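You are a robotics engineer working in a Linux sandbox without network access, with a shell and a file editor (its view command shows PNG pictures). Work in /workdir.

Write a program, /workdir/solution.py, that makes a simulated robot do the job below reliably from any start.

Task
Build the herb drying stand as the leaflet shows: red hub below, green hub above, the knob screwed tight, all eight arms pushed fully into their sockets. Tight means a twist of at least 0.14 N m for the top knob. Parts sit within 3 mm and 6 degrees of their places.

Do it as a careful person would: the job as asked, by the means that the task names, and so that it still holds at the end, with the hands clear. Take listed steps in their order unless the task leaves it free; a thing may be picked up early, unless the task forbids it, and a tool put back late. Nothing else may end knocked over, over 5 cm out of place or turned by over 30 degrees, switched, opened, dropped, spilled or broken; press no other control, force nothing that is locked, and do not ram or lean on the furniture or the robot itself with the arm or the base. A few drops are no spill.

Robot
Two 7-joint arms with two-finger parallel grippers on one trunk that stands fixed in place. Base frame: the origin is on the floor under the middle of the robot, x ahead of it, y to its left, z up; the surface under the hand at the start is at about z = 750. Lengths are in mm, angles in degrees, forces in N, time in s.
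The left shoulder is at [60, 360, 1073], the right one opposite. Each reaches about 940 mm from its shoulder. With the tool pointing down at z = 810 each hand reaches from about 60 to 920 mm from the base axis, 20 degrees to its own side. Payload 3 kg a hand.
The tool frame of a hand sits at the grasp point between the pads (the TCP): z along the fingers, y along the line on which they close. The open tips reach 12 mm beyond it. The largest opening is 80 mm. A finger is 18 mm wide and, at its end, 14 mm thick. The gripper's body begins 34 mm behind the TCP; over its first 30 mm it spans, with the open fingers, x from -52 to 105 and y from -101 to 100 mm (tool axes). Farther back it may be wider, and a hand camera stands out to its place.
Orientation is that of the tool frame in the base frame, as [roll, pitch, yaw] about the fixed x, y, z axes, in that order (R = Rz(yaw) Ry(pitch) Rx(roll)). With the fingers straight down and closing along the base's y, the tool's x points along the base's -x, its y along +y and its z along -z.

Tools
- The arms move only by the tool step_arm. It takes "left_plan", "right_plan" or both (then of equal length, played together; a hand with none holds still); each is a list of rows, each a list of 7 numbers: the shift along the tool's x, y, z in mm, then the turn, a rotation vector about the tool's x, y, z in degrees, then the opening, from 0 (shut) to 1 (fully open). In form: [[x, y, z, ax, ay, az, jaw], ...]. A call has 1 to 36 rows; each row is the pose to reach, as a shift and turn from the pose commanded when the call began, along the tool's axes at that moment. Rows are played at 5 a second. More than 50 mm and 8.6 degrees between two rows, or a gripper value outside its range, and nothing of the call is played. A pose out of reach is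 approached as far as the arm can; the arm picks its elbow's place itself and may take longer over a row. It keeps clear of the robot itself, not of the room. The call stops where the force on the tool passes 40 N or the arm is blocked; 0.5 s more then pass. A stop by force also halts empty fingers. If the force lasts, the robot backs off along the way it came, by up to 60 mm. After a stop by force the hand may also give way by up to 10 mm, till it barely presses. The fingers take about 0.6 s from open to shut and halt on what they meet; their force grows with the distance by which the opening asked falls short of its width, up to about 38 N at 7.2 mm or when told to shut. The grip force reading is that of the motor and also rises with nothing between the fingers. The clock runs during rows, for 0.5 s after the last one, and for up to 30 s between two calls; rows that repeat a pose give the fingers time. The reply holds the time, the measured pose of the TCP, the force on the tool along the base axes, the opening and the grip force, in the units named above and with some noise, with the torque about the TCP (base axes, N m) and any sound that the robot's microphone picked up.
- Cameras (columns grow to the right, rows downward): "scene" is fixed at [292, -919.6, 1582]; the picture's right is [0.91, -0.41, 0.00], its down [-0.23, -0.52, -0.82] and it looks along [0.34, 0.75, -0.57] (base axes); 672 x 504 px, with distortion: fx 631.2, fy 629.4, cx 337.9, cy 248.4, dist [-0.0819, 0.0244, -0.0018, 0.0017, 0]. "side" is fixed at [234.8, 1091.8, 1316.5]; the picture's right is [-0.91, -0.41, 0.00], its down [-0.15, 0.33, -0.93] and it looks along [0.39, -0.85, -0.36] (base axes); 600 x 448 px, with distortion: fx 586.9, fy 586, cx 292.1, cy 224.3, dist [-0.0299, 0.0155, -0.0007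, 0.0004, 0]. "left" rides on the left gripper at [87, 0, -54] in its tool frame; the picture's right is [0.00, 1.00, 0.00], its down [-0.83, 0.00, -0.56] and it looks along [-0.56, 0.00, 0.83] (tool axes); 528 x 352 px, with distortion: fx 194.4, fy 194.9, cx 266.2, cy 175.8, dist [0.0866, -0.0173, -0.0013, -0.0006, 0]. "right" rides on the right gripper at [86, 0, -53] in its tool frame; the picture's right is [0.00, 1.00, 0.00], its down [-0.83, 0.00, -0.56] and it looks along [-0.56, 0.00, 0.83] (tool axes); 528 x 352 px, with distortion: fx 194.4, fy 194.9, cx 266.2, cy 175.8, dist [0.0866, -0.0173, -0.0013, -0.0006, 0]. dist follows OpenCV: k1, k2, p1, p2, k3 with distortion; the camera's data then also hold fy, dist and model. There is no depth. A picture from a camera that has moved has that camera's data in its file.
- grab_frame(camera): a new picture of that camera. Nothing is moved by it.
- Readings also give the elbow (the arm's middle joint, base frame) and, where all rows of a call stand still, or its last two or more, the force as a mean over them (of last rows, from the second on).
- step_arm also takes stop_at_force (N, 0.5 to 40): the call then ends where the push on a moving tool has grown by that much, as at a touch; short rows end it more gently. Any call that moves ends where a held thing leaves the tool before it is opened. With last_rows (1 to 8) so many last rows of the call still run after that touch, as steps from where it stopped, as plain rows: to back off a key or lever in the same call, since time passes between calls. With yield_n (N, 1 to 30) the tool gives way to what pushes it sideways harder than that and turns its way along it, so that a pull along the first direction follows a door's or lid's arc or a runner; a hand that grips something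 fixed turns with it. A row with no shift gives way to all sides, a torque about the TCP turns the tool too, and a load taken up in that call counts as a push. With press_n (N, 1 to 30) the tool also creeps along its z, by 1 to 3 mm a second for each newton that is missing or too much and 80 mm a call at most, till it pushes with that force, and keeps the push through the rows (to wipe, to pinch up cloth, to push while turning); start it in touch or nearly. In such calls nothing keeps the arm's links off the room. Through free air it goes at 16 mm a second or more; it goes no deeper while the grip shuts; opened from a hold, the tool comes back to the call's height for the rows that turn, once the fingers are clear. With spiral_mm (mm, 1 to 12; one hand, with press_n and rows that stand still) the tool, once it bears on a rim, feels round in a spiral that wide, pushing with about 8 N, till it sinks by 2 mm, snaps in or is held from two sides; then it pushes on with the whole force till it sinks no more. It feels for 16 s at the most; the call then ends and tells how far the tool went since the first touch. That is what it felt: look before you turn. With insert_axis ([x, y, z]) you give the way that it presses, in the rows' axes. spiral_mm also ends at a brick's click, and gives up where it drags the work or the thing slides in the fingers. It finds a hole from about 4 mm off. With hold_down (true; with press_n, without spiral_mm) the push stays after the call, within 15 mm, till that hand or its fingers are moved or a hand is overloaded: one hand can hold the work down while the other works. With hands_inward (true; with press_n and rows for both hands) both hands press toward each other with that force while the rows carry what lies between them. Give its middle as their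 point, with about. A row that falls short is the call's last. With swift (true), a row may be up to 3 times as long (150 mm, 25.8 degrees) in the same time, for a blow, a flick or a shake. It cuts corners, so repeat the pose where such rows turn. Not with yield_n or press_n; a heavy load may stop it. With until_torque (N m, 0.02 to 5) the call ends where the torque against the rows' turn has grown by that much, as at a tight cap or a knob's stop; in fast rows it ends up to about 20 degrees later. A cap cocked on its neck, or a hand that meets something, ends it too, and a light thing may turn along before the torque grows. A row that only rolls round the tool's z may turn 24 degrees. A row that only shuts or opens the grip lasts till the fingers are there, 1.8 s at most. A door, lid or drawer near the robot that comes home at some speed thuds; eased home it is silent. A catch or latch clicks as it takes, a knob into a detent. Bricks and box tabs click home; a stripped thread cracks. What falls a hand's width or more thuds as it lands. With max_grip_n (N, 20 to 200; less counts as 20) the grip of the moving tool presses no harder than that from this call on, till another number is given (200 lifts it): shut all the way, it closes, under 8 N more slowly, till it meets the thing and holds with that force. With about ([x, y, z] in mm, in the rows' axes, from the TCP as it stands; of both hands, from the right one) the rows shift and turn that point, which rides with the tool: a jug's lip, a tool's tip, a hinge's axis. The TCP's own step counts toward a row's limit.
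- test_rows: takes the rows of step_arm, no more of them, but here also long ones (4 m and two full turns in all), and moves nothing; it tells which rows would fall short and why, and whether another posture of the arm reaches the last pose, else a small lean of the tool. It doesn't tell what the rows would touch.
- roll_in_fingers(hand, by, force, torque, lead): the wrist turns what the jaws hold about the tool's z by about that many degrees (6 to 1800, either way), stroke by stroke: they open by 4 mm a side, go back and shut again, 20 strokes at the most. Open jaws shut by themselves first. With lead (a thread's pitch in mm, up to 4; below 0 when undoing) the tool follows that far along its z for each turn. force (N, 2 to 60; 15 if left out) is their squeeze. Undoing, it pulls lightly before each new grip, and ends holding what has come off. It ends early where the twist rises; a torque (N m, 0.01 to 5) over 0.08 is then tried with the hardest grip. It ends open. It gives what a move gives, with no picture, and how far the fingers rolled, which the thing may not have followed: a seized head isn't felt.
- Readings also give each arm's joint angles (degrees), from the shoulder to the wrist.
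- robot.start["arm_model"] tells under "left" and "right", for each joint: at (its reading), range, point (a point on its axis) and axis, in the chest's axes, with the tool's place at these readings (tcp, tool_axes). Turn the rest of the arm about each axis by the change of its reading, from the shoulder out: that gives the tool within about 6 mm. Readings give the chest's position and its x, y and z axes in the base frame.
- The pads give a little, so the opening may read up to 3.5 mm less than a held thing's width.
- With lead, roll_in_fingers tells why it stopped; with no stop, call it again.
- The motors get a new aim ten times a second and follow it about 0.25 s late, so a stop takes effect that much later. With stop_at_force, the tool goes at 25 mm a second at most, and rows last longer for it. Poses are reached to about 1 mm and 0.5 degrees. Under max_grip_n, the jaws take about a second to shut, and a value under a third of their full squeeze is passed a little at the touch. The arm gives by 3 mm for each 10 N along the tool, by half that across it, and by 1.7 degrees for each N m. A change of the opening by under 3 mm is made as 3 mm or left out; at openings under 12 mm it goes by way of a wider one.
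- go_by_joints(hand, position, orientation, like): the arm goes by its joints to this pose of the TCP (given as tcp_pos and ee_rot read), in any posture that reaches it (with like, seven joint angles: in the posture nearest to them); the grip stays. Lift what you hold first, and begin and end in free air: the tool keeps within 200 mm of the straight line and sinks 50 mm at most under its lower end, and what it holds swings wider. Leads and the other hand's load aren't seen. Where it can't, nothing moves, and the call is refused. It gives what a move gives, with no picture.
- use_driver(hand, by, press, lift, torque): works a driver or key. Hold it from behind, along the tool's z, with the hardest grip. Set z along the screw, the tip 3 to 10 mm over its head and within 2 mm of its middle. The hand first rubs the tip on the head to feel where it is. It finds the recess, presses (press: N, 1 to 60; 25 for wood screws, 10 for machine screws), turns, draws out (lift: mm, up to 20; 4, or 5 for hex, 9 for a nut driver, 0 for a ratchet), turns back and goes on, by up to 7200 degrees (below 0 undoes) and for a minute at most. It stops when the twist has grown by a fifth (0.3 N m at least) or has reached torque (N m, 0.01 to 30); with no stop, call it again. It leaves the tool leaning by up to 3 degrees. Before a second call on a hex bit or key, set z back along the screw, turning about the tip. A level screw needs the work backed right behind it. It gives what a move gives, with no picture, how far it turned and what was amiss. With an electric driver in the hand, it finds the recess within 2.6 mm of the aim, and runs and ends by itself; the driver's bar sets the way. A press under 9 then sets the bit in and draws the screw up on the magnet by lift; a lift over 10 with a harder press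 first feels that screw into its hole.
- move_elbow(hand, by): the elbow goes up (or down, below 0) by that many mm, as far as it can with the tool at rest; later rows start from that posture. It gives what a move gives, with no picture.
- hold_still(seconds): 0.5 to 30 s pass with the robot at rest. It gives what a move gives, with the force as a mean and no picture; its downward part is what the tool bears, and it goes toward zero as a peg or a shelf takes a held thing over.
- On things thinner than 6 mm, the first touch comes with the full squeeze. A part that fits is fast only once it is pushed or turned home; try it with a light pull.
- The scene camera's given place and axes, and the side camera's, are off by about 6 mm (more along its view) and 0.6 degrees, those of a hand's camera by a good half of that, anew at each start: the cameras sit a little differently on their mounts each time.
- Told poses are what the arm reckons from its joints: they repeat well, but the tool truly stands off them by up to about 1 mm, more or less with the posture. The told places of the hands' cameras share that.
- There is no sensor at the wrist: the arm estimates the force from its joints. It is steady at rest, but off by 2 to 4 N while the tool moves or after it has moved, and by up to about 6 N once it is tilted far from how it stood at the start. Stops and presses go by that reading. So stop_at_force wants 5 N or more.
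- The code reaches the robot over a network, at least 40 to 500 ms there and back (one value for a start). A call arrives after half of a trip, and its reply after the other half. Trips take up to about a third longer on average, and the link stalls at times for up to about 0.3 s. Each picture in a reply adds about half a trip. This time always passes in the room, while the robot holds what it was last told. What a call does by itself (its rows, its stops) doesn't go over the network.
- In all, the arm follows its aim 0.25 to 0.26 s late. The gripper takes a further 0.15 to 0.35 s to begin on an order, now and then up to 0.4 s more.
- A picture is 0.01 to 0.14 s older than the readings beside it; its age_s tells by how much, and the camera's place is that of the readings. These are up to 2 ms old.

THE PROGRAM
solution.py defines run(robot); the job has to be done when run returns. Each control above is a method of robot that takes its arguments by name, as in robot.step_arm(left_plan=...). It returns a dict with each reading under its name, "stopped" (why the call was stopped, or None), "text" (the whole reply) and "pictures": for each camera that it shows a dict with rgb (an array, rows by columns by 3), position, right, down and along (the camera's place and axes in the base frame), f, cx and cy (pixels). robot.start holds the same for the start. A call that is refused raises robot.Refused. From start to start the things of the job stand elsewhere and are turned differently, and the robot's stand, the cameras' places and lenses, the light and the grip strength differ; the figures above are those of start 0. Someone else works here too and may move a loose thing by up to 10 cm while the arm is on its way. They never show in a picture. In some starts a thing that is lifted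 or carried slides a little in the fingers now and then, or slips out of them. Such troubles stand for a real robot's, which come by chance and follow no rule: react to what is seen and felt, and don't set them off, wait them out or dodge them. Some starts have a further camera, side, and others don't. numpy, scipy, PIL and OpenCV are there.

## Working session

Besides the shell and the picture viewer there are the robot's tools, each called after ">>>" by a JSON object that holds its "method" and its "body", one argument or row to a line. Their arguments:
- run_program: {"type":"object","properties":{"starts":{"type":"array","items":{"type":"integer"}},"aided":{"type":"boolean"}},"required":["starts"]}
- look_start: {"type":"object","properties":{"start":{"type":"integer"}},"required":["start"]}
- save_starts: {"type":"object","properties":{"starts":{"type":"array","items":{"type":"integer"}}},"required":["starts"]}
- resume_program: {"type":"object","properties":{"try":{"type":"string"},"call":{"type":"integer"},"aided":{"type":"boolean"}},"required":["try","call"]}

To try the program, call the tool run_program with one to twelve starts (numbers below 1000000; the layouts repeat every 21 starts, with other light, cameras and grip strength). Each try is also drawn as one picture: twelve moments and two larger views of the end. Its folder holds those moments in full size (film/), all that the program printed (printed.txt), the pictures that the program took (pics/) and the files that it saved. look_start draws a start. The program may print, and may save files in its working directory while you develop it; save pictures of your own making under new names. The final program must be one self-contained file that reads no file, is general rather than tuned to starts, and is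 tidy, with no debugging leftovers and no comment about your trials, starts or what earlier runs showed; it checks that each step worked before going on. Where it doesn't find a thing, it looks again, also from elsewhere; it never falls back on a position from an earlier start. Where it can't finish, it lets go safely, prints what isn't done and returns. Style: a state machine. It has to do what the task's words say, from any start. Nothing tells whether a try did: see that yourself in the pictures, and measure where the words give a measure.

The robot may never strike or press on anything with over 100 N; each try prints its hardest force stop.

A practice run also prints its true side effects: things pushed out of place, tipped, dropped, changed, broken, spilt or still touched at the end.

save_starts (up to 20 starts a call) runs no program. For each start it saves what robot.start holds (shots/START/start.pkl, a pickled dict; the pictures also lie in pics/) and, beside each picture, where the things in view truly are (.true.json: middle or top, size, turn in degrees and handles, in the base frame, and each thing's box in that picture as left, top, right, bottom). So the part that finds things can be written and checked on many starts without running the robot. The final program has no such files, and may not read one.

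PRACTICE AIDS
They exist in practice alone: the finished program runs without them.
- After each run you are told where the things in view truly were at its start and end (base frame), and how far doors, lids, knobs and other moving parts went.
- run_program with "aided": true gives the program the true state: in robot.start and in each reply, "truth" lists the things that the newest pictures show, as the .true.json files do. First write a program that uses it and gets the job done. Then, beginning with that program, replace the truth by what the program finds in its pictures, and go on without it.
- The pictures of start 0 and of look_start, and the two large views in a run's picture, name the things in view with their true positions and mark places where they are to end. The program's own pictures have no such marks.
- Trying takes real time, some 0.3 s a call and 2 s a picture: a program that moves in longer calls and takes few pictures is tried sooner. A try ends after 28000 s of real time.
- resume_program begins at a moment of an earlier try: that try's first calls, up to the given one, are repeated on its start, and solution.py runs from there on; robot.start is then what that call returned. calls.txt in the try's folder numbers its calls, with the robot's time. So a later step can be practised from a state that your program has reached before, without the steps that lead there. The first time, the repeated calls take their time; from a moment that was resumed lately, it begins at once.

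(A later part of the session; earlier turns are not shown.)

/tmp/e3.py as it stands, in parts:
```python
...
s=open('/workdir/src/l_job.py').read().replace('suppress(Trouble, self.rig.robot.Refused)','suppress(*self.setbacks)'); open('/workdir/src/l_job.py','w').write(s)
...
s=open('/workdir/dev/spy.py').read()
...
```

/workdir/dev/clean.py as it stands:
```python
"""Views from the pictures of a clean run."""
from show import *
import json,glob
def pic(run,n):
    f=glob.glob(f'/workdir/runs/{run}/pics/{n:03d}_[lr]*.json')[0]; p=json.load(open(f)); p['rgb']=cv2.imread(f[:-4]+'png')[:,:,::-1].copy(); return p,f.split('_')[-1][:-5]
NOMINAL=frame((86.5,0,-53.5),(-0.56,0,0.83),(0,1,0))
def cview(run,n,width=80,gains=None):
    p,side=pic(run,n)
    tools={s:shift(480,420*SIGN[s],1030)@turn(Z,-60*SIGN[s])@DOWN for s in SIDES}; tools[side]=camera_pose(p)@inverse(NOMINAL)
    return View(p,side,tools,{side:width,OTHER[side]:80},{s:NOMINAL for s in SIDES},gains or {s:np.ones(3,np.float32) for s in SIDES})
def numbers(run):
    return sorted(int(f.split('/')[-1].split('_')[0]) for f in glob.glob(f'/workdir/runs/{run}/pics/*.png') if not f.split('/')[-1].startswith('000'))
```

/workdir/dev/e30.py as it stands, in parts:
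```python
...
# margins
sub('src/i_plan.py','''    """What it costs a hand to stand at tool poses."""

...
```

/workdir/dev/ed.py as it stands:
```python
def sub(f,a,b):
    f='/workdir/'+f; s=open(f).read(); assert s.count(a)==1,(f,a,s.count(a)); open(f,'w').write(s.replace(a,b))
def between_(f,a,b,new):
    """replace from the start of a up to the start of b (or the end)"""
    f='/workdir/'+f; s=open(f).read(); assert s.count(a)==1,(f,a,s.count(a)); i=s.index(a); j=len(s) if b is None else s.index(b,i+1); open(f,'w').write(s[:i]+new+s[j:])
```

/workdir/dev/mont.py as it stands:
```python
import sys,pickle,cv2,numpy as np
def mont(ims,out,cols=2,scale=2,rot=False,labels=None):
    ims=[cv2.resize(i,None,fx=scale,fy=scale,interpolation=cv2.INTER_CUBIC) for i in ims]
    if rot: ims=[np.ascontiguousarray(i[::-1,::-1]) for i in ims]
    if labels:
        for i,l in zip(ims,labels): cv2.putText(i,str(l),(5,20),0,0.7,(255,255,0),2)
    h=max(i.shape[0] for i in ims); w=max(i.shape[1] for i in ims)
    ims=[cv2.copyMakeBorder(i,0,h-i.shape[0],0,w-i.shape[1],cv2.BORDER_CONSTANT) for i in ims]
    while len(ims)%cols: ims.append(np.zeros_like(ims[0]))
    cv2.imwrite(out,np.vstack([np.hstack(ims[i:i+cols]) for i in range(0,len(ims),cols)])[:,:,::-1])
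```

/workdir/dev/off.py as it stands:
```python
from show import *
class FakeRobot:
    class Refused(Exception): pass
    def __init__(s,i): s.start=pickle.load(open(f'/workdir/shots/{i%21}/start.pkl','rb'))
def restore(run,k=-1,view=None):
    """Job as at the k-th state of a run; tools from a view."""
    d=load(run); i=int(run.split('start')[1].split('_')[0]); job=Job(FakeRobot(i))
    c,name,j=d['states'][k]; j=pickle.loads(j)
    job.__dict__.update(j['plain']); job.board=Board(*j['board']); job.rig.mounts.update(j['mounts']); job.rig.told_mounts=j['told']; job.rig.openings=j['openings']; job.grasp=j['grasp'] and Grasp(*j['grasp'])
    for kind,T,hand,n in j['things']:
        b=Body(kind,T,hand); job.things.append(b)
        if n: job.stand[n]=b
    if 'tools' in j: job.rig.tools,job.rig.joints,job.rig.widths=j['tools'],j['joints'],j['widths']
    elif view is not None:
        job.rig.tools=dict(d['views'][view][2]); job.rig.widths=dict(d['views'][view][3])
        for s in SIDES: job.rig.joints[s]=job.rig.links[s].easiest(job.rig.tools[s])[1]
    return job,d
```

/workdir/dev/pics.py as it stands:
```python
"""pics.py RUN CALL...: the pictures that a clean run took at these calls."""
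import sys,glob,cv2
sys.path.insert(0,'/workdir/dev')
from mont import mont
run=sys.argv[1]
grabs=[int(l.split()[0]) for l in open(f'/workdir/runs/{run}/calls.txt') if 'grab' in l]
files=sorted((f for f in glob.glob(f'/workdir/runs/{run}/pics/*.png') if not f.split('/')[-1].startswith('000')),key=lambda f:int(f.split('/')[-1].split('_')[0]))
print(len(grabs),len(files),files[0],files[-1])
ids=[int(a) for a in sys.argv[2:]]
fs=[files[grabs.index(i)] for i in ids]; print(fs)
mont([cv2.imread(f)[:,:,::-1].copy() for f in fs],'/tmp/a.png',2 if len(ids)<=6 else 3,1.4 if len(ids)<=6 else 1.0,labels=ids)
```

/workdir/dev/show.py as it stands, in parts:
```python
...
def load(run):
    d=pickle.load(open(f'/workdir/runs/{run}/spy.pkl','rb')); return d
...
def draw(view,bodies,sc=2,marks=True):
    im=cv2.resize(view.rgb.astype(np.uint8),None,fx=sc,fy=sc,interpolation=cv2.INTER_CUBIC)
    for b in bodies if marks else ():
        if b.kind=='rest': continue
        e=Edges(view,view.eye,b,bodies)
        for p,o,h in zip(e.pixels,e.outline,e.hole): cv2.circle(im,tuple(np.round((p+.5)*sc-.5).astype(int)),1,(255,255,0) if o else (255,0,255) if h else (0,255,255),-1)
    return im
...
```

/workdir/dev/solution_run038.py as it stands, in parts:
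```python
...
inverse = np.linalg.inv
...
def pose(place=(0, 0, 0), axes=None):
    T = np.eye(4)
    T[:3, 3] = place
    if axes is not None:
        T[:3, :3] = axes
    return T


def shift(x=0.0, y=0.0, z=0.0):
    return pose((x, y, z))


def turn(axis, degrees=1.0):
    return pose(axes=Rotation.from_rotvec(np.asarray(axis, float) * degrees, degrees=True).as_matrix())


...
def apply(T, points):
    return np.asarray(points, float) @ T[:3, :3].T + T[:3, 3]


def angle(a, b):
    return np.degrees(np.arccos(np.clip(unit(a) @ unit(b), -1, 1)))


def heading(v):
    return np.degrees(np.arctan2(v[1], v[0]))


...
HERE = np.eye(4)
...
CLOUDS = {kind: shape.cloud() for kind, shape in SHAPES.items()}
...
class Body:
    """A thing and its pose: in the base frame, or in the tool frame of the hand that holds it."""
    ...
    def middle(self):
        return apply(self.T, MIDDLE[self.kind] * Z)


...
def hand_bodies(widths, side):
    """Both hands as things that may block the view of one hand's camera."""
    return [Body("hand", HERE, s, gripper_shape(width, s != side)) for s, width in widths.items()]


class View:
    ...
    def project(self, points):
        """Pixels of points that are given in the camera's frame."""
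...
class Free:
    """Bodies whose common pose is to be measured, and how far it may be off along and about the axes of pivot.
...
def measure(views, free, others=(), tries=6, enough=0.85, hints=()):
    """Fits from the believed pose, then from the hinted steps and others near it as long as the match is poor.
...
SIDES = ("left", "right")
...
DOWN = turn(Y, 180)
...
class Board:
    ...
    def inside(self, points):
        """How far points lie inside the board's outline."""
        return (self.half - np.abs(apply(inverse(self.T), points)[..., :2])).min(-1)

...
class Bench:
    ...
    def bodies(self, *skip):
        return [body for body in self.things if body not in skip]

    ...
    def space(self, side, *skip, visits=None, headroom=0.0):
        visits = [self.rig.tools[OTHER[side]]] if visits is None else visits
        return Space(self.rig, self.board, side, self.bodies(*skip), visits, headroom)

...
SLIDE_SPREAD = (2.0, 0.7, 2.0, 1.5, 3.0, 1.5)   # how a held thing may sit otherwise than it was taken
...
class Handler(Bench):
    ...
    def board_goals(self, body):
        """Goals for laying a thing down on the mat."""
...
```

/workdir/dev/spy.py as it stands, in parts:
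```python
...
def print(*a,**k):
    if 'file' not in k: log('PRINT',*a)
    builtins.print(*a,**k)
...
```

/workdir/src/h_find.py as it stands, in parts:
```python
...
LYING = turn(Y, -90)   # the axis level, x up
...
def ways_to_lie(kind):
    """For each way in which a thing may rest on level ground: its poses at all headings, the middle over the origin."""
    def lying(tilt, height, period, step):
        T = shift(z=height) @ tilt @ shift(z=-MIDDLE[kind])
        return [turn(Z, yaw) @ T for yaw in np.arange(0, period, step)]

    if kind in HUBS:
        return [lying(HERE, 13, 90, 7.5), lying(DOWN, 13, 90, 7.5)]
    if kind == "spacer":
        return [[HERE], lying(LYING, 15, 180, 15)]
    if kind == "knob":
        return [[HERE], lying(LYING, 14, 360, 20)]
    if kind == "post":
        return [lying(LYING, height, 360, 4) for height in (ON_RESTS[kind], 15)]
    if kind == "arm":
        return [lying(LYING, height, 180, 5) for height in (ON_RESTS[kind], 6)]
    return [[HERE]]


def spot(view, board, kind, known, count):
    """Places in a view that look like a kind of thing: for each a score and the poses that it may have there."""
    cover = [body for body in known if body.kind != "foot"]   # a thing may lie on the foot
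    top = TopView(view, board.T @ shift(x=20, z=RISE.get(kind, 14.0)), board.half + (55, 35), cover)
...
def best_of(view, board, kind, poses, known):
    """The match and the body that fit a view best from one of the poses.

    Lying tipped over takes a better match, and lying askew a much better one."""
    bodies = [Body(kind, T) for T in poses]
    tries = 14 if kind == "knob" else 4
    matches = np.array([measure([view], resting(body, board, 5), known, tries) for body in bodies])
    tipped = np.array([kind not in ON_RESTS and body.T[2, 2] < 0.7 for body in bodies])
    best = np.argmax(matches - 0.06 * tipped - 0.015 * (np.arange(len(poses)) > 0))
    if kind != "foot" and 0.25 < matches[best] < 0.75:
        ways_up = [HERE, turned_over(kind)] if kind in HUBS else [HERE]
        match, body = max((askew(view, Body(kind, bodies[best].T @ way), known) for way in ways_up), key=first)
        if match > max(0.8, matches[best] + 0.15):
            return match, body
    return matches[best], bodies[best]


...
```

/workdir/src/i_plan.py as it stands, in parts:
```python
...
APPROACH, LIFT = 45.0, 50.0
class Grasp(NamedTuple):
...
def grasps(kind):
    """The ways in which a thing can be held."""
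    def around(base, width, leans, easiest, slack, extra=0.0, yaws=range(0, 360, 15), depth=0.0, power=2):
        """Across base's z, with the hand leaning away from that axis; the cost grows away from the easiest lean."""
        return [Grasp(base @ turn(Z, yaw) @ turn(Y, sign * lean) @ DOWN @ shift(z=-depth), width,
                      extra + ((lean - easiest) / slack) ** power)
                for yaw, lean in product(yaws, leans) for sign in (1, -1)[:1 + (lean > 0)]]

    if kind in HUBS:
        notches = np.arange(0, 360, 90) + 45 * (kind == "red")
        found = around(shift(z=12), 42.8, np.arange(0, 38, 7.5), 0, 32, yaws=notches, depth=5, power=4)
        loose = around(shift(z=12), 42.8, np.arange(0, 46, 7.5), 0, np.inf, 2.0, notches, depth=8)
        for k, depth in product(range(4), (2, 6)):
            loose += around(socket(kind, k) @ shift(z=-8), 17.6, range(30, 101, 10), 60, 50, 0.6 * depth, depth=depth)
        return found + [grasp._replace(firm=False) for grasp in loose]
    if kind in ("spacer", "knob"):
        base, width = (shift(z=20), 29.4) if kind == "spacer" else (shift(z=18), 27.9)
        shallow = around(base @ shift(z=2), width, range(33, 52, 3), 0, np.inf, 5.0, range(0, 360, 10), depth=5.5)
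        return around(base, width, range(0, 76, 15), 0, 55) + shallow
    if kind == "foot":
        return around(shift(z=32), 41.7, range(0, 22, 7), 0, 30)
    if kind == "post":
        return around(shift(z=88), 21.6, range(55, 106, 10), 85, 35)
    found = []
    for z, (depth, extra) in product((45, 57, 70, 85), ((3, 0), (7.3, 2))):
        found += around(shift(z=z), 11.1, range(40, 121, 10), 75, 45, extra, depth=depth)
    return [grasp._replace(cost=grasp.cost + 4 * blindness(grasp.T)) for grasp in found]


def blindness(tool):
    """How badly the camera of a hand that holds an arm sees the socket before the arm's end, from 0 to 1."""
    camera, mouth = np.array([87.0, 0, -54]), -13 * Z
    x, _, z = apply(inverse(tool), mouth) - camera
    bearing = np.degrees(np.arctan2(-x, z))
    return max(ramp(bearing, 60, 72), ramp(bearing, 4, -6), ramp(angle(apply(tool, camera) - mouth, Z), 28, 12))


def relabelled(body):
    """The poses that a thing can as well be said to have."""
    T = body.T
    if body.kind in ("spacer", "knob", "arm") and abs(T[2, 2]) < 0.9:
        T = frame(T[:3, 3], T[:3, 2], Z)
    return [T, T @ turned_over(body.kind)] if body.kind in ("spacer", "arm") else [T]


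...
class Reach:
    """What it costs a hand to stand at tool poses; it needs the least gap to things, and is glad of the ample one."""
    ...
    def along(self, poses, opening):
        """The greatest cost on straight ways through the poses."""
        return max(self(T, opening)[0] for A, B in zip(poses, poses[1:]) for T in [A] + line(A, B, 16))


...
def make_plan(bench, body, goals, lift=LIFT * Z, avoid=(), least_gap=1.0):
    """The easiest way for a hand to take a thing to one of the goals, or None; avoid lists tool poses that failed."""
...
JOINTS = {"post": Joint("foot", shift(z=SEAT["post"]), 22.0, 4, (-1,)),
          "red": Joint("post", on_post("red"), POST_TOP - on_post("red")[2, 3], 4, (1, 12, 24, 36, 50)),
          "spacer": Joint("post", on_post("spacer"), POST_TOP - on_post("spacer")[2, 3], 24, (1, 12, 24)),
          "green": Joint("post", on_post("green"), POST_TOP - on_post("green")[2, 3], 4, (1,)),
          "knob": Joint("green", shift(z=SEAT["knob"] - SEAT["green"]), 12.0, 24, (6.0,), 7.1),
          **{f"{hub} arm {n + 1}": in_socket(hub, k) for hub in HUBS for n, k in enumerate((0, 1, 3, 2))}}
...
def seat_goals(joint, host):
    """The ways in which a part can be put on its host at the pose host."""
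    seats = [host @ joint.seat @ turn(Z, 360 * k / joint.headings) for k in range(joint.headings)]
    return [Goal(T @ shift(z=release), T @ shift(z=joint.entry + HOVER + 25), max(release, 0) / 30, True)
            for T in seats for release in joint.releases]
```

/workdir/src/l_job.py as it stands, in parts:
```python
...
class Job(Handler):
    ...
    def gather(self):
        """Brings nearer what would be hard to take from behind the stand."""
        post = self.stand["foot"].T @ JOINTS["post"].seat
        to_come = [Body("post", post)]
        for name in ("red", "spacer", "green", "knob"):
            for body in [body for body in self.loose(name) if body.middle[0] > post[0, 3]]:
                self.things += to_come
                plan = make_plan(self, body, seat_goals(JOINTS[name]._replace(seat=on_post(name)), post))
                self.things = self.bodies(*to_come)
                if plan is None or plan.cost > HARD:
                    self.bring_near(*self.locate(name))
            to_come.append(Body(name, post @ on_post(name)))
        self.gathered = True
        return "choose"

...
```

```bash
cd /workdir && cat > /tmp/e.py <<'E'
import sys; sys.path.insert(0,'/workdir/dev')
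from ed import *
sub('src/h_find.py','0.25 < matches[best] < 0.75','0.15 < matches[best] < 0.75')
sub('src/l_job.py','''        """Brings nearer what would be hard to take from behind the stand."""
        post = self.stand["foot"].T @ JOINTS["post"].seat
        to_come = [Body("post", post)]
        for name in ("red", "spacer", "green", "knob"):
            for body in [body for body in self.loose(name) if body.middle[0] > post[0, 3]]:
''','''        """Brings nearer what would be hard to take from behind the stand or from under it."""
        def awkward(body):
            x, y, _ = body.middle - post[:3, 3]
            return x > 0 or np.hypot(x, y) < 90

        post = self.stand["foot"].T @ JOINTS["post"].seat
        to_come = [Body("post", post)]
        for name in ("red", "spacer", "green", "knob"):
            for body in filter(awkward, self.loose(name)):
''')
sub('src/i_plan.py','''    if kind == "post":
        return around(shift(z=88), 21.6, range(55, 106, 10), 85, 35)
    found = []
    for z, (depth, extra) in product((45, 57, 70, 85), ((3, 0), (7.3, 2))):
        found += around(shift(z=z), 11.1, range(40, 121, 10), 75, 45, extra, depth=depth)
    return [grasp._replace(cost=grasp.cost + 4 * blindness(grasp.T)) for grasp in found]
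''','''    if kind == "post":
        loose = around(shift(z=121), 29.2, range(55, 126, 10), 90, 35, 3.0)
        return around(shift(z=88), 21.6, range(55, 106, 10), 85, 35) + loosely(loose)
    found, loose = [], []
    for z, (depth, extra) in product((45, 57, 70, 85), ((3, 0), (7.3, 2))):
        found += around(shift(z=z), 11.1, range(40, 121, 10), 75, 45, extra, depth=depth)
    for z in (10, 28):
        loose += around(shift(z=z), 11.1, range(30, 151, 10), 90, 45, 6 - z / 10, depth=7.3)
    return [grasp._replace(cost=grasp.cost + 4 * blindness(grasp.T)) for grasp in found] + loosely(loose)
''')
sub('src/i_plan.py','''        return found + [grasp._replace(firm=False) for grasp in loose]
''','''        return found + loosely(loose)
''')
sub('src/i_plan.py','''                for yaw, lean in product(yaws, leans) for sign in (1, -1)[:1 + (lean > 0)]]

''','''                for yaw, lean in product(yaws, leans) for sign in (1, -1)[:1 + (lean > 0)]]

    def loosely(options):
        return [grasp._replace(firm=False) for grasp in options]

''')
E
python3 /tmp/e.py; cat > dev/t31.py <<'E'
"""Where on the mat can a fallen arm be taken? Stand with 7 arms."""
from off import *
import time
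run=sys.argv[1]; d=load(run)
ks=[k for k,s in enumerate(d['states']) if s[1]=='fetch']; k=ks[int(sys.argv[2])]
job,d=restore(run,k)
job.stand={n:job.stand[n] for n in JOINTS if n in job.stand}
print(job.next_part,job.stand['foot'].T[:3,3])
arm=job.loose('arm')[0]; rng=np.random.default_rng(int(sys.argv[3])); res=[]
tree=cKDTree(np.vstack([apply(b.T,CLOUDS[b.kind]) for b in job.bodies(arm)]))
f=job.stand['foot'].middle
while len(res)<int(sys.argv[4]):
    p=job.board.T@shift(rng.uniform(-120,130),rng.uniform(-330,330),6)@turn(Z,rng.uniform(0,180))@LYING@shift(z=-65)
    pts=apply(p,CLOUDS['arm'])
    if tree.query(pts)[0].min()<2 or job.board.inside(pts).min()<0: continue
    arm.T=p; t=time.time()
    name=job.next_part; joint=JOINTS[name]; goals=seat_goals(joint,job.stand[joint.host].T)
    plan=make_plan(job,arm,goals); how='direct'
    if plan is None:
        goals=job.board_goals(arm); how='move'
        plan=make_plan(job,arm,goals)
        if plan is None: plan=make_plan(job,arm,goals,least_gap=-1.5); how='tight'
    res.append(plan and how)
    print((arm.middle-f).round(),round(heading(p[:3,2])),'gap',round(tree.query(pts)[0].min()),plan and (how,plan.side,round(plan.cost,1),plan.grasp.firm),round(time.time()-t),flush=True)
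print(Counter(res))
E
cd dev; ls ../runs | grep 037; (OMP_NUM_THREADS=1 timeout 500 python3 t31.py 037_start26 -1 1 25 > /tmp/o1 2>&1 &  OMP_NUM_THREADS=1 timeout 500 python3 t31.py 037_start218 -1 2 25 > /tmp/o2 2>&1; wait); cat /tmp/o1 /tmp/o2
```

```text
037_start210
037_start211
037_start214
037_start215
037_start216
037_start218
037_start220
037_start221
037_start222
037_start223
037_start229
037_start26
Traceback (most recent call last):
  File "/workdir/dev/t31.py", line 8, in <module>
    print(job.next_part,job.stand['foot'].T[:3,3])
                        ~~~~~~~~~^^^^^^^^
KeyError: 'foot'
Traceback (most recent call last):
  File "/workdir/dev/t31.py", line 8, in <module>
    print(job.next_part,job.stand['foot'].T[:3,3])
                        ~~~~~~~~~^^^^^^^^
KeyError: 'foot'
```

```bash
cd /workdir/dev; sed -i "s/^job.stand={n:job.stand\[n\] for n in JOINTS if n in job.stand}/job.stand={n:job.stand[n] for n in ['foot',*JOINTS] if n in job.stand}/" t31.py; (OMP_NUM_THREADS=1 timeout 560 python3 t31.py 037_start26 -1 1 25 > /tmp/o1 2>&1 &  OMP_NUM_THREADS=1 timeout 560 python3 t31.py 037_start218 -1 2 25 > /tmp/o2 2>&1; wait); cat /tmp/o1 /tmp/o2
```

```text
green arm 4 [ 748.42 -152.17  759.78]
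[ 108. -122.   -5.] -103 gap 53 ('tight', 'right', np.float64(8.8), False) 29
[ -59. -224.   -5.] -5 gap 8 ('tight', 'right', np.float64(7.8), False) 20
[63. 76. -5.] -14 gap 24 None 25
[-120.   19.   -5.] -97 gap 55 ('tight', 'right', np.float64(8.1), False) 44
[  20. -157.   -5.] -28 gap 18 ('move', 'right', np.float64(8.2), False) 15
[  68. -202.   -5.] -35 gap 6 ('direct', 'right', np.float64(7.4), True) 3
[ 83. 250.  -5.] -95 gap 5 ('tight', 'left', np.float64(14.0), False) 8
[ 113. -229.   -5.] -93 gap 70 None 7
[ 94. -49.  -5.] -73 gap 12 None 18
[ 74. 256.  -5.] -61 gap 9 ('direct', 'left', np.float64(9.1), True) 2
[  80. -287.   -5.] -31 gap 14 ('direct', 'right', np.float64(7.5), True) 3
[  45. -211.   -5.] -108 gap 6 ('direct', 'right', np.float64(7.5), True) 4
[-127. -157.   -5.] -104 gap 2 ('direct', 'right', np.float64(7.5), True) 5
[-104.   88.   -5.] -111 gap 47 None 40
[ -50. -123.   -5.] -76 gap 7 None 35
[59. 65. -5.] -14 gap 13 None 27
[  84. -246.   -5.] -47 gap 2 ('direct', 'right', np.float64(7.6), True) 2
[ 25. 129.  -5.] -86 gap 3 ('tight', 'left', np.float64(11.1), False) 26
[-52. -68.  -5.] -10 gap 11 None 94
[-41.  94.  -5.] -111 gap 6 None 43
[  99. -317.   -5.] -125 gap 62 ('direct', 'right', np.float64(8.6), True) 1
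[-41. 173.  -5.] -175 gap 13 None 45
[ -97. -183.   -5.] -78 gap 3 ('move', 'right', np.float64(6.2), False) 29
[ 84. 155.  -5.] -71 gap 4 ('tight', 'left', np.float64(13.0), False) 19
green arm 4 [749.23  48.01 759.07]
[ -66. -132.   -4.] -34 gap 20 None 45
[-106.   68.   -4.] -49 gap 4 ('tight', 'left', np.float64(8.4), False) 95
[ 31. 309.  -4.] -58 gap 2 ('direct', 'left', np.float64(7.9), True) 3
[-48. 281.  -4.] -96 gap 2 ('direct', 'left', np.float64(8.0), True) 4
[83. 95. -4.] -107 gap 9 None 16
[ 61. -61.  -4.] -145 gap 20 None 28
[ -89. -209.   -4.] -72 gap 2 ('direct', 'right', np.float64(8.2), True) 5
[-105.  -31.   -4.] -93 gap 38 None 48
[58. 49. -4.] -69 gap 7 None 28
[-118.  -71.   -4.] -115 gap 27 ('move', 'right', np.float64(9.0), False) 25
[  -2. -325.   -4.] -154 gap 7 ('direct', 'right', np.float64(7.7), True) 3
[  22. -141.   -4.] -17 gap 41 None 21
[ 12. 179.  -4.] -169 gap 8 None 34
[-84. -27.  -4.] -60 gap 20 None 59
[-110. -160.   -4.] -69 gap 3 ('direct', 'left', np.float64(7.7), True) 9
[76. 31. -4.] -38 gap 6 None 22
[ 11. 142.  -4.] -146 gap 18 None 25
[   6. -138.   -4.] -162 gap 29 None 22
[  72. -252.   -4.] -6 gap 30 ('direct', 'right', np.float64(7.8), True) 2
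[ 104. -169.   -4.] -65 gap 68 None 9
[-39. 131.  -4.] -165 gap 43 ('tight', 'left', np.float64(10.2), False) 38
[ 45. 259.  -4.] -137 gap 6 ('direct', 'left', np.float64(7.6), True) 3
```

```bash
cd /workdir/dev; cat > t32.py <<'E'
"""What limits taking a fallen arm near the stand?"""
from off import *
import time
run=sys.argv[1]; d=load(run)
ks=[k for k,s in enumerate(d['states']) if s[1]=='fetch']; k=ks[int(sys.argv[2])]
job,d=restore(run,k)
job.stand={n:job.stand[n] for n in ['foot',*JOINTS] if n in job.stand}
print(job.next_part,job.stand['foot'].T[:3,3])
arm=job.loose('arm')[0]; rng=np.random.default_rng(5); res=[]
tree=cKDTree(np.vstack([apply(b.T,CLOUDS[b.kind]) for b in job.bodies(arm)]))
f=job.stand['foot'].middle
def can(skew,lift,extra=0):
    for side in SIDES:
        taking=Reach(job.space(side,visits=[]),-1.5); lifting=Reach(job.space(side,arm,visits=[]),-1.5)
        for T,g in product(relabelled(arm),grasps('arm')):
            tool=T@g.T
            if abs(tool[2,1])>0.05 or tool[2,2]>-0.45: continue
            for s in {skew,-skew}:
                t=pose(tool[:3,3])@turn(Z,s)@pose(axes=tool[:3,:3]); o=g.opening+extra
                if taking(t,o)[1] is not None and taking.along([t@shift(z=-APPROACH),t],o)<99 and (lift==0 or lifting.along([t,shift(z=lift)@t],g.width)<99): return True
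    return False
while len(res)<int(sys.argv[3]):
    p=shift(f[0]+rng.uniform(-130,130),f[1]+rng.uniform(-190,190),job.board.top+6)@turn(Z,rng.uniform(0,180))@LYING@shift(z=-65)
    pts=apply(p,CLOUDS['arm'])
    if tree.query(pts)[0].min()<2 or job.board.inside(pts).min()<0: continue
    arm.T=p; t=time.time()
    a=can(0,50); b=a or can(0,15); c=b or can(25,15,10); e=c or can(45,15,23)
    res.append((a,b,c,e))
    if not c: print((arm.middle-f).round(),round(heading(p[:3,2])),res[-1],round(time.time()-t),flush=True)
print(np.mean(res,0))
E
(OMP_NUM_THREADS=1 timeout 560 python3 t32.py 037_start26 -1 60 > /tmp/o1 2>&1 &  OMP_NUM_THREADS=1 timeout 560 python3 t32.py 037_start26 -7 60 > /tmp/o2 2>&1; wait); cat /tmp/o1 /tmp/o2
```

```text
green arm 4 [ 748.42 -152.17  759.78]
[ 79. 117.  -5.] -87 (False, False, False, False) 3
[ -24. -173.   -5.] -171 (False, False, False, False) 5
[ 90. -41.  -5.] -91 (False, False, False, False) 5
[ 80. -70.  -5.] -153 (False, False, False, False) 6
[-69. -68.  -5.] -36 (False, False, False, False) 14
[-80. -42.  -5.] -36 (False, False, False, False) 13
[ 90. -38.  -5.] -80 (False, False, False, False) 4
[ 95. -84.  -5.] -100 (False, False, False, False) 4
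[ 47. 108.  -5.] -11 (False, False, False, False) 9
[  45. -117.   -5.] -2 (False, False, False, False) 6
[ 64. 173.  -5.] -127 (False, False, False, False) 3
[-87.  72.  -5.] -135 (False, False, False, False) 14
[-78.  88.  -5.] -135 (False, False, False, False) 16
[102. -98.  -5.] -70 (False, False, False, False) 4
[-27. 107.  -5.] -122 (False, False, False, False) 13
[ 68. 123.  -5.] -93 (False, False, False, False) 3
[ 99. -31.  -5.] -113 (False, False, False, False) 4
[ -5. -95.  -5.] -19 (False, False, False, False) 8
[-82. -36.  -5.] -47 (False, False, False, False) 11
[ 75. -63.  -5.] -101 (False, False, False, False) 5
[ 17. 116.  -5.] -133 (False, False, False, False) 8
[  41. -118.   -5.] -113 (False, False, False, True) 6
[80. 63. -5.] -92 (False, False, False, False) 5
[ 40. -91.  -5.] -125 (False, False, False, False) 10
[-107.   73.   -5.] -86 (False, False, False, True) 14
[ 6. 90. -5.] -166 (False, False, False, False) 10
[120. 158.  -5.] -101 (False, False, False, False) 1
[ 54. 123.  -5.] -179 (False, False, False, False) 7
[ 60. 129.  -5.] -139 (False, False, False, False) 7
[-23. 109.  -5.] -109 (False, False, False, False) 16
[ -11. -150.   -5.] -173 (False, False, False, True) 5
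[  44. -117.   -5.] -8 (False, False, False, False) 7
[ 62. -47.  -5.] -119 (False, False, False, False) 8
[0.27 0.28 0.45 0.5 ]
red arm 2 [ 748.42 -152.17  759.78]
[ 79. 117.  -5.] -87 (False, False, False, False) 2
[ 68. 123.  -5.] -93 (False, False, False, False) 3
[80. 63. -5.] -92 (False, False, False, False) 4
[ 6. 90. -5.] -166 (False, False, False, True) 8
[120. 158.  -5.] -101 (False, False, False, False) 1
[ 60. 129.  -5.] -139 (False, False, False, True) 6
[ 10. 100.  -5.] -159 (False, False, False, True) 8
[0.73 0.73 0.88 0.93]
```

```bash
cd /workdir/dev; python3 pics.py 038_start332 633 636 653 659 661 705 711 713 | tail -1; cat > t33.py <<'E'
from clean import *
run='038_start332'
v=cview(run,580,11)
best=(0,None)
for z in (45,57,70,85):
  for lean in range(40,121,10):
    for sg in (1,-1):
      for depth in (3,7.3):
        b=Body('arm',inverse(shift(z=z)@turn(Y,sg*lean)@DOWN@shift(z=-depth)),'right'); m=measure([v],Free([b],SLIDE_SPREAD,HERE),[b],1)
        if m>best[0]: best=m,b.T,z,lean*sg,depth
print(best[0],best[2:]); ims=[]
for n in (580,583,602,604,627,629):
    v=cview(run,n,11); b=Body('arm',best[1].copy(),'right'); f=Free([b],SLIDE_SPREAD,HERE); m=measure([v],f,[b]); print(n,round(m,2),f.tally,f.step); ims.append(draw(v,[b]))
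mont(ims,'/tmp/a.png',3,.6)
E
OMP_NUM_THREADS=1 python3 t33.py
```

```text
['/workdir/runs/038_start332/pics/690_right.png', '/workdir/runs/038_start332/pics/693_right.png', '/workdir/runs/038_start332/pics/711_left.png', '/workdir/runs/038_start332/pics/717_right.png', '/workdir/runs/038_start332/pics/719_right.png', '/workdir/runs/038_start332/pics/765_left.png', '/workdir/runs/038_start332/pics/771_left.png', '/workdir/runs/038_start332/pics/773_left.png']
0.9670842060693732 (70, -60, 7.3)
580 0.97 [[71.   68.58]] [-0.17 -0.1  -0.23  0.02  1.09  0.03]
583 0.75 [[85.   63.66]] [-3.09 -0.44  3.54 -0.17  8.45  0.71]
602 0.85 [[84.   71.23]] [-2.33 -0.35  1.9  -0.17  6.01  0.68]
604 0.83 [[85.  70.7]] [-2.64 -0.37  2.45 -0.17  6.8   0.69]
627 0.77 [[88.  68.1]] [-1.76 -0.41  3.91 -0.16  7.4   0.66]
629 0.86 [[84.   72.23]] [-2.59 -0.4   2.71 -0.15  6.07  0.64]
```

```bash
cd /workdir/dev; cat > t33.py <<'E'
from clean import *
run='038_start332'
T0=inverse(shift(z=70)@turn(Y,-60)@DOWN@shift(z=-7.3)); ims=[]
for own,sides in ((604,(607,609)),(629,(632,634))):
  o=cview(run,own,11)
  for n in sides:
    v=cview(run,n); v.tools['right']=o.tools['right']; v.hands=hand_bodies({'left':80,'right':11},'left')
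    b=Body('arm',T0.copy(),'right'); f=Free([b],(6,6,6,4,25,4),HERE); m=measure([v],f,[b],30,0.95,[np.r_[0,0,0,0,a,0] for a in range(-30,31,3)]); print(n,round(m,2),f.tally,f.step)
    c=v.project(apply(inverse(v.eye),[o.tools['right'][:3,3]]))[0].astype(int)
    im=draw(v,[b],4); im=cv2.copyMakeBorder(im,400,400,400,400,0); ims.append(im[c[1]*4+150:c[1]*4+650,c[0]*4:c[0]*4+700])
for n in (580,583):
    v=cview(run,n,11); ims.append(draw(v,[Body('arm',T0.copy(),'right')],4)[400:900,700:1400])
mont(ims,'/tmp/a.png',2,1)
E
OMP_NUM_THREADS=1 python3 t33.py
```

```text
607 0.96 [[87.   83.57]] [ 1.06  1.23 -5.49 -1.27 11.16  2.07]
609 0.88 [[89.   78.15]] [ 4.03  3.06 -3.71  0.2  10.51 -0.64]
632 0.71 [[91.   64.23]] [ 4.27  5.48 -3.65  0.65 10.32 -1.67]
634 0.92 [[89.   81.95]] [ 0.7  -0.33 -4.16  0.08 10.44 -0.11]
```

View /tmp/a.png

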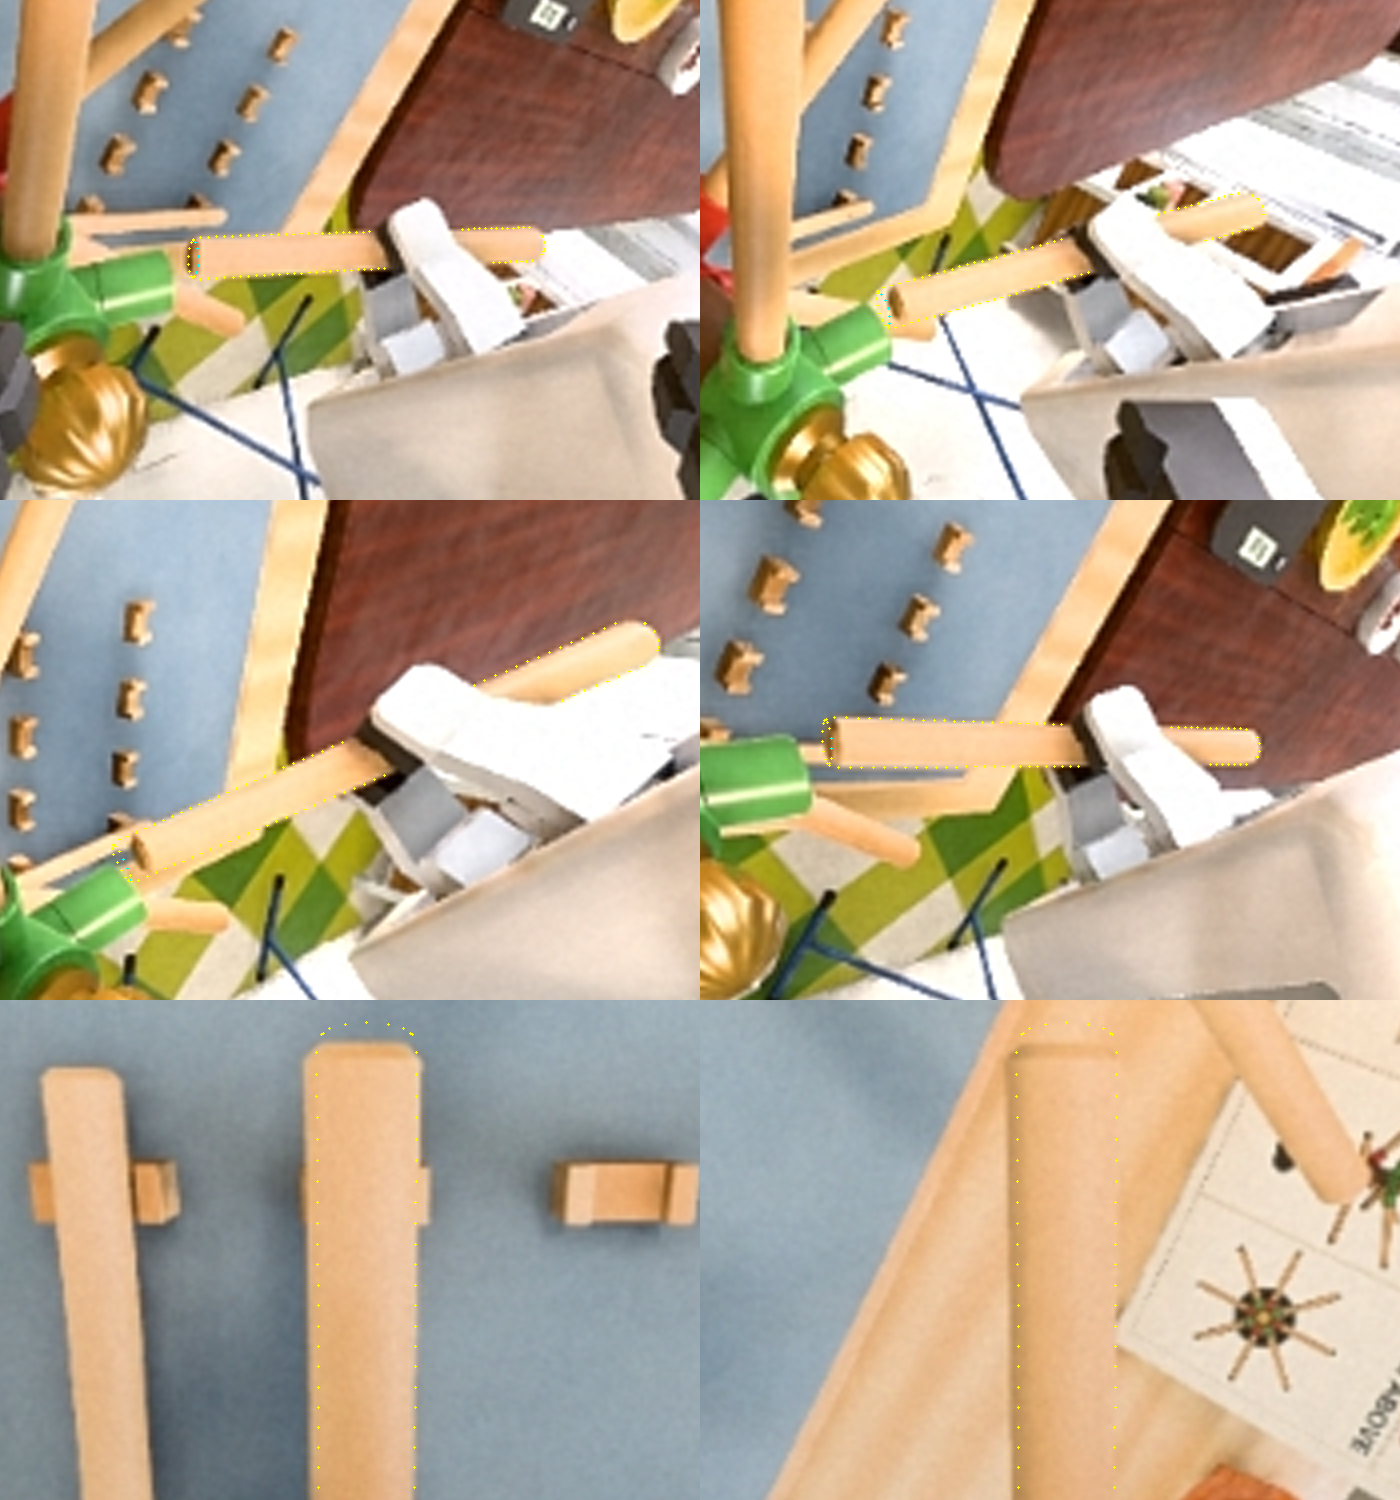

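```bash
cd /workdir/dev; cat > t33.py <<'E'
from clean import *
run='038_start332'
def desc(b):
    G=inverse(b.T); return 'lean %.1f z %.1f depth %.1f'%(angle(-G[:3,2],Z),G[2,3],np.hypot(*G[:2,3]))
for lean,z,depth in ((70,70,3),(70,57,3),(70,57,7.3),(70,70,7.3)):
  T0=inverse(shift(z=z)@turn(Y,-lean)@DOWN@shift(z=-depth)); print(lean,z,depth)
  for n in (580,583,602,604,627,629,690,693):
    v=cview(run,n,11); b=Body('arm',T0.copy(),'right'); f=Free([b],SLIDE_SPREAD,HERE); m=measure([v],f,[b]); print('  ',n,round(m,2),f.step,desc(b))
  for own,n in ((604,607),(629,634)):
    o=cview(run,own,11); v=cview(run,n); v.tools['right']=o.tools['right']; v.hands=hand_bodies({'left':80,'right':11},'left')
    b=Body('arm',T0.copy(),'right'); f=Free([b],(6,6,6,4,25,4),HERE); m=measure([v],f,[b],30,0.95,[np.r_[0,0,0,0,a,0] for a in range(-30,31,3)]); print('  side',n,round(m,2),f.step,desc(b))
E
OMP_NUM_THREADS=1 python3 t33.py
```

```text
70 70 3
   580 0.97 [-2.02 -0.53 -0.14  0.05 -0.38  0.22] lean 69.6 z 69.1 depth 3.4
   583 0.76 [-3.57 -0.84  4.12 -0.13  7.66  0.92] lean 77.7 z 68.4 depth 7.6
   602 0.84 [-2.24 -0.48  0.39  0.   -0.05  0.31] lean 70.0 z 69.1 depth 4.0
   604 0.79 [-3.05 -0.77  2.49 -0.17  6.26  0.96] lean 76.3 z 68.6 depth 6.0
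   627 0.77 [-3.52 -0.82  3.76 -0.16  7.72  0.97] lean 77.7 z 68.4 depth 7.3
   629 0.83 [-3.28 -0.79  3.33 -0.11  5.47  0.83] lean 75.5 z 68.7 depth 6.9
   690 0.98 [-1.88 -0.54  0.14  0.05 -0.73  0.23] lean 69.3 z 69.3 depth 3.7
   693 0.7 [-3.3  -0.68  2.53 -0.23 10.56  1.09] lean 80.6 z 68.2 depth 5.9
  side 607 0.96 [ 2.1  -0.1  -1.15 -0.36  0.86  0.99] lean 70.9 z 72.6 depth 1.1
  side 634 0.93 [ 1.47  0.61 -0.58 -0.61  0.99  1.63] lean 71.0 z 72.2 depth 1.9
70 57 3
   580 0.8 [ 1.44 -0.52  1.2   0.04  0.1   0.23] lean 70.1 z 59.8 depth 3.5
   583 0.7 [-2.46 -0.85  4.21 -0.14  7.56  0.95] lean 77.6 z 56.5 depth 7.5
   602 0.78 [-1.99 -0.68  2.16 -0.17  6.58  0.93] lean 76.6 z 56.6 depth 5.4
   604 0.74 [-1.63 -0.74  3.   -0.17  6.74  0.97] lean 76.7 z 57.1 depth 6.2
   627 0.7 [-2.03 -0.81  4.37 -0.15  7.66  0.95] lean 77.7 z 57.0 depth 7.6
   629 0.77 [-2.17 -0.69  2.54 -0.18  7.58  0.96] lean 77.6 z 56.4 depth 5.8
   690 0.83 [ 0.79 -0.53  1.12  0.04 -0.11  0.25] lean 69.9 z 59.2 depth 3.6
   693 0.7 [-2.31 -0.81  4.48 -0.16  8.48  0.97] lean 78.5 z 56.6 depth 7.7
  side 607 0.97 [ 9.98 -3.11  2.35 -0.87  1.21  2.6 ] lean 71.2 z 68.1 depth 4.0
  side 634 0.87 [ 6.71 -3.05  2.5  -1.33  1.79  3.86] lean 71.8 z 64.9 depth 4.7
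70 57 7.3
   580 0.81 [ 3.37 -0.5  -1.08  0.19  0.48  0.28] lean 70.5 z 62.3 depth 4.7
   583 0.7 [-2.05 -0.79  2.09  0.13  8.12  0.91] lean 78.1 z 57.9 depth 9.4
   602 0.78 [-0.3  -0.69  0.9   0.08  5.7   0.88] lean 75.7 z 59.4 depth 7.8
   604 0.76 [-0.76 -0.72  1.44  0.1   6.34  0.88] lean 76.3 z 59.1 depth 8.5
   627 0.71 [-1.17 -0.81  2.34  0.13  7.    0.95] lean 77.0 z 58.9 depth 9.4
   629 0.79 [-1.21 -0.75  1.59  0.13  6.13  0.83] lean 76.1 z 58.7 depth 8.7
   690 0.84 [ 2.13 -0.52 -1.3   0.19  0.04  0.29] lean 70.0 z 61.0 depth 4.9
   693 0.71 [-1.87 -0.85  2.69  0.17  7.05  0.91] lean 77.0 z 58.3 depth 9.9
  side 607 0.95 [11.23 -2.89 -1.43 -0.32  0.94  1.33] lean 70.9 z 69.6 depth 3.6
  side 634 0.92 [10.45 -2.25 -0.61 -0.46  1.02  1.61] lean 71.0 z 69.1 depth 3.8
70 70 7.3
   580 0.96 [-2.39 -0.52 -3.2   0.2   0.02  0.29] lean 70.0 z 69.2 depth 4.7
   583 0.71 [-4.15 -0.85  1.81  0.17  7.33  0.88] lean 77.3 z 68.8 depth 9.6
   602 0.84 [-3.71 -0.78 -0.04  0.13  4.64  0.88] lean 74.6 z 68.9 depth 7.8
   604 0.81 [-3.99 -0.82  0.91  0.17  4.69  0.84] lean 74.7 z 68.9 depth 8.8
   627 0.73 [-4.19 -0.87  1.7   0.17  6.66  0.93] lean 76.7 z 68.8 depth 9.5
   629 0.84 [-4.03 -0.81  0.73  0.17  4.96  0.84] lean 75.0 z 68.8 depth 8.6
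   690 0.87 [ 0.64 -0.52 -1.77  0.2  -0.24  0.28] lean 69.8 z 72.5 depth 5.0
   693 0.66 [-2.75 -0.88  2.42  0.17  6.42  0.94] lean 76.4 z 70.4 depth 9.9
  side 607 0.95 [ 2.02 -0.44 -5.29 -0.22  0.77  0.68] lean 70.8 z 72.7 depth 1.3
  side 634 0.92 [ 1.09 -1.18 -4.3   0.11  0.43 -0.12] lean 70.4 z 72.1 depth 2.7
```

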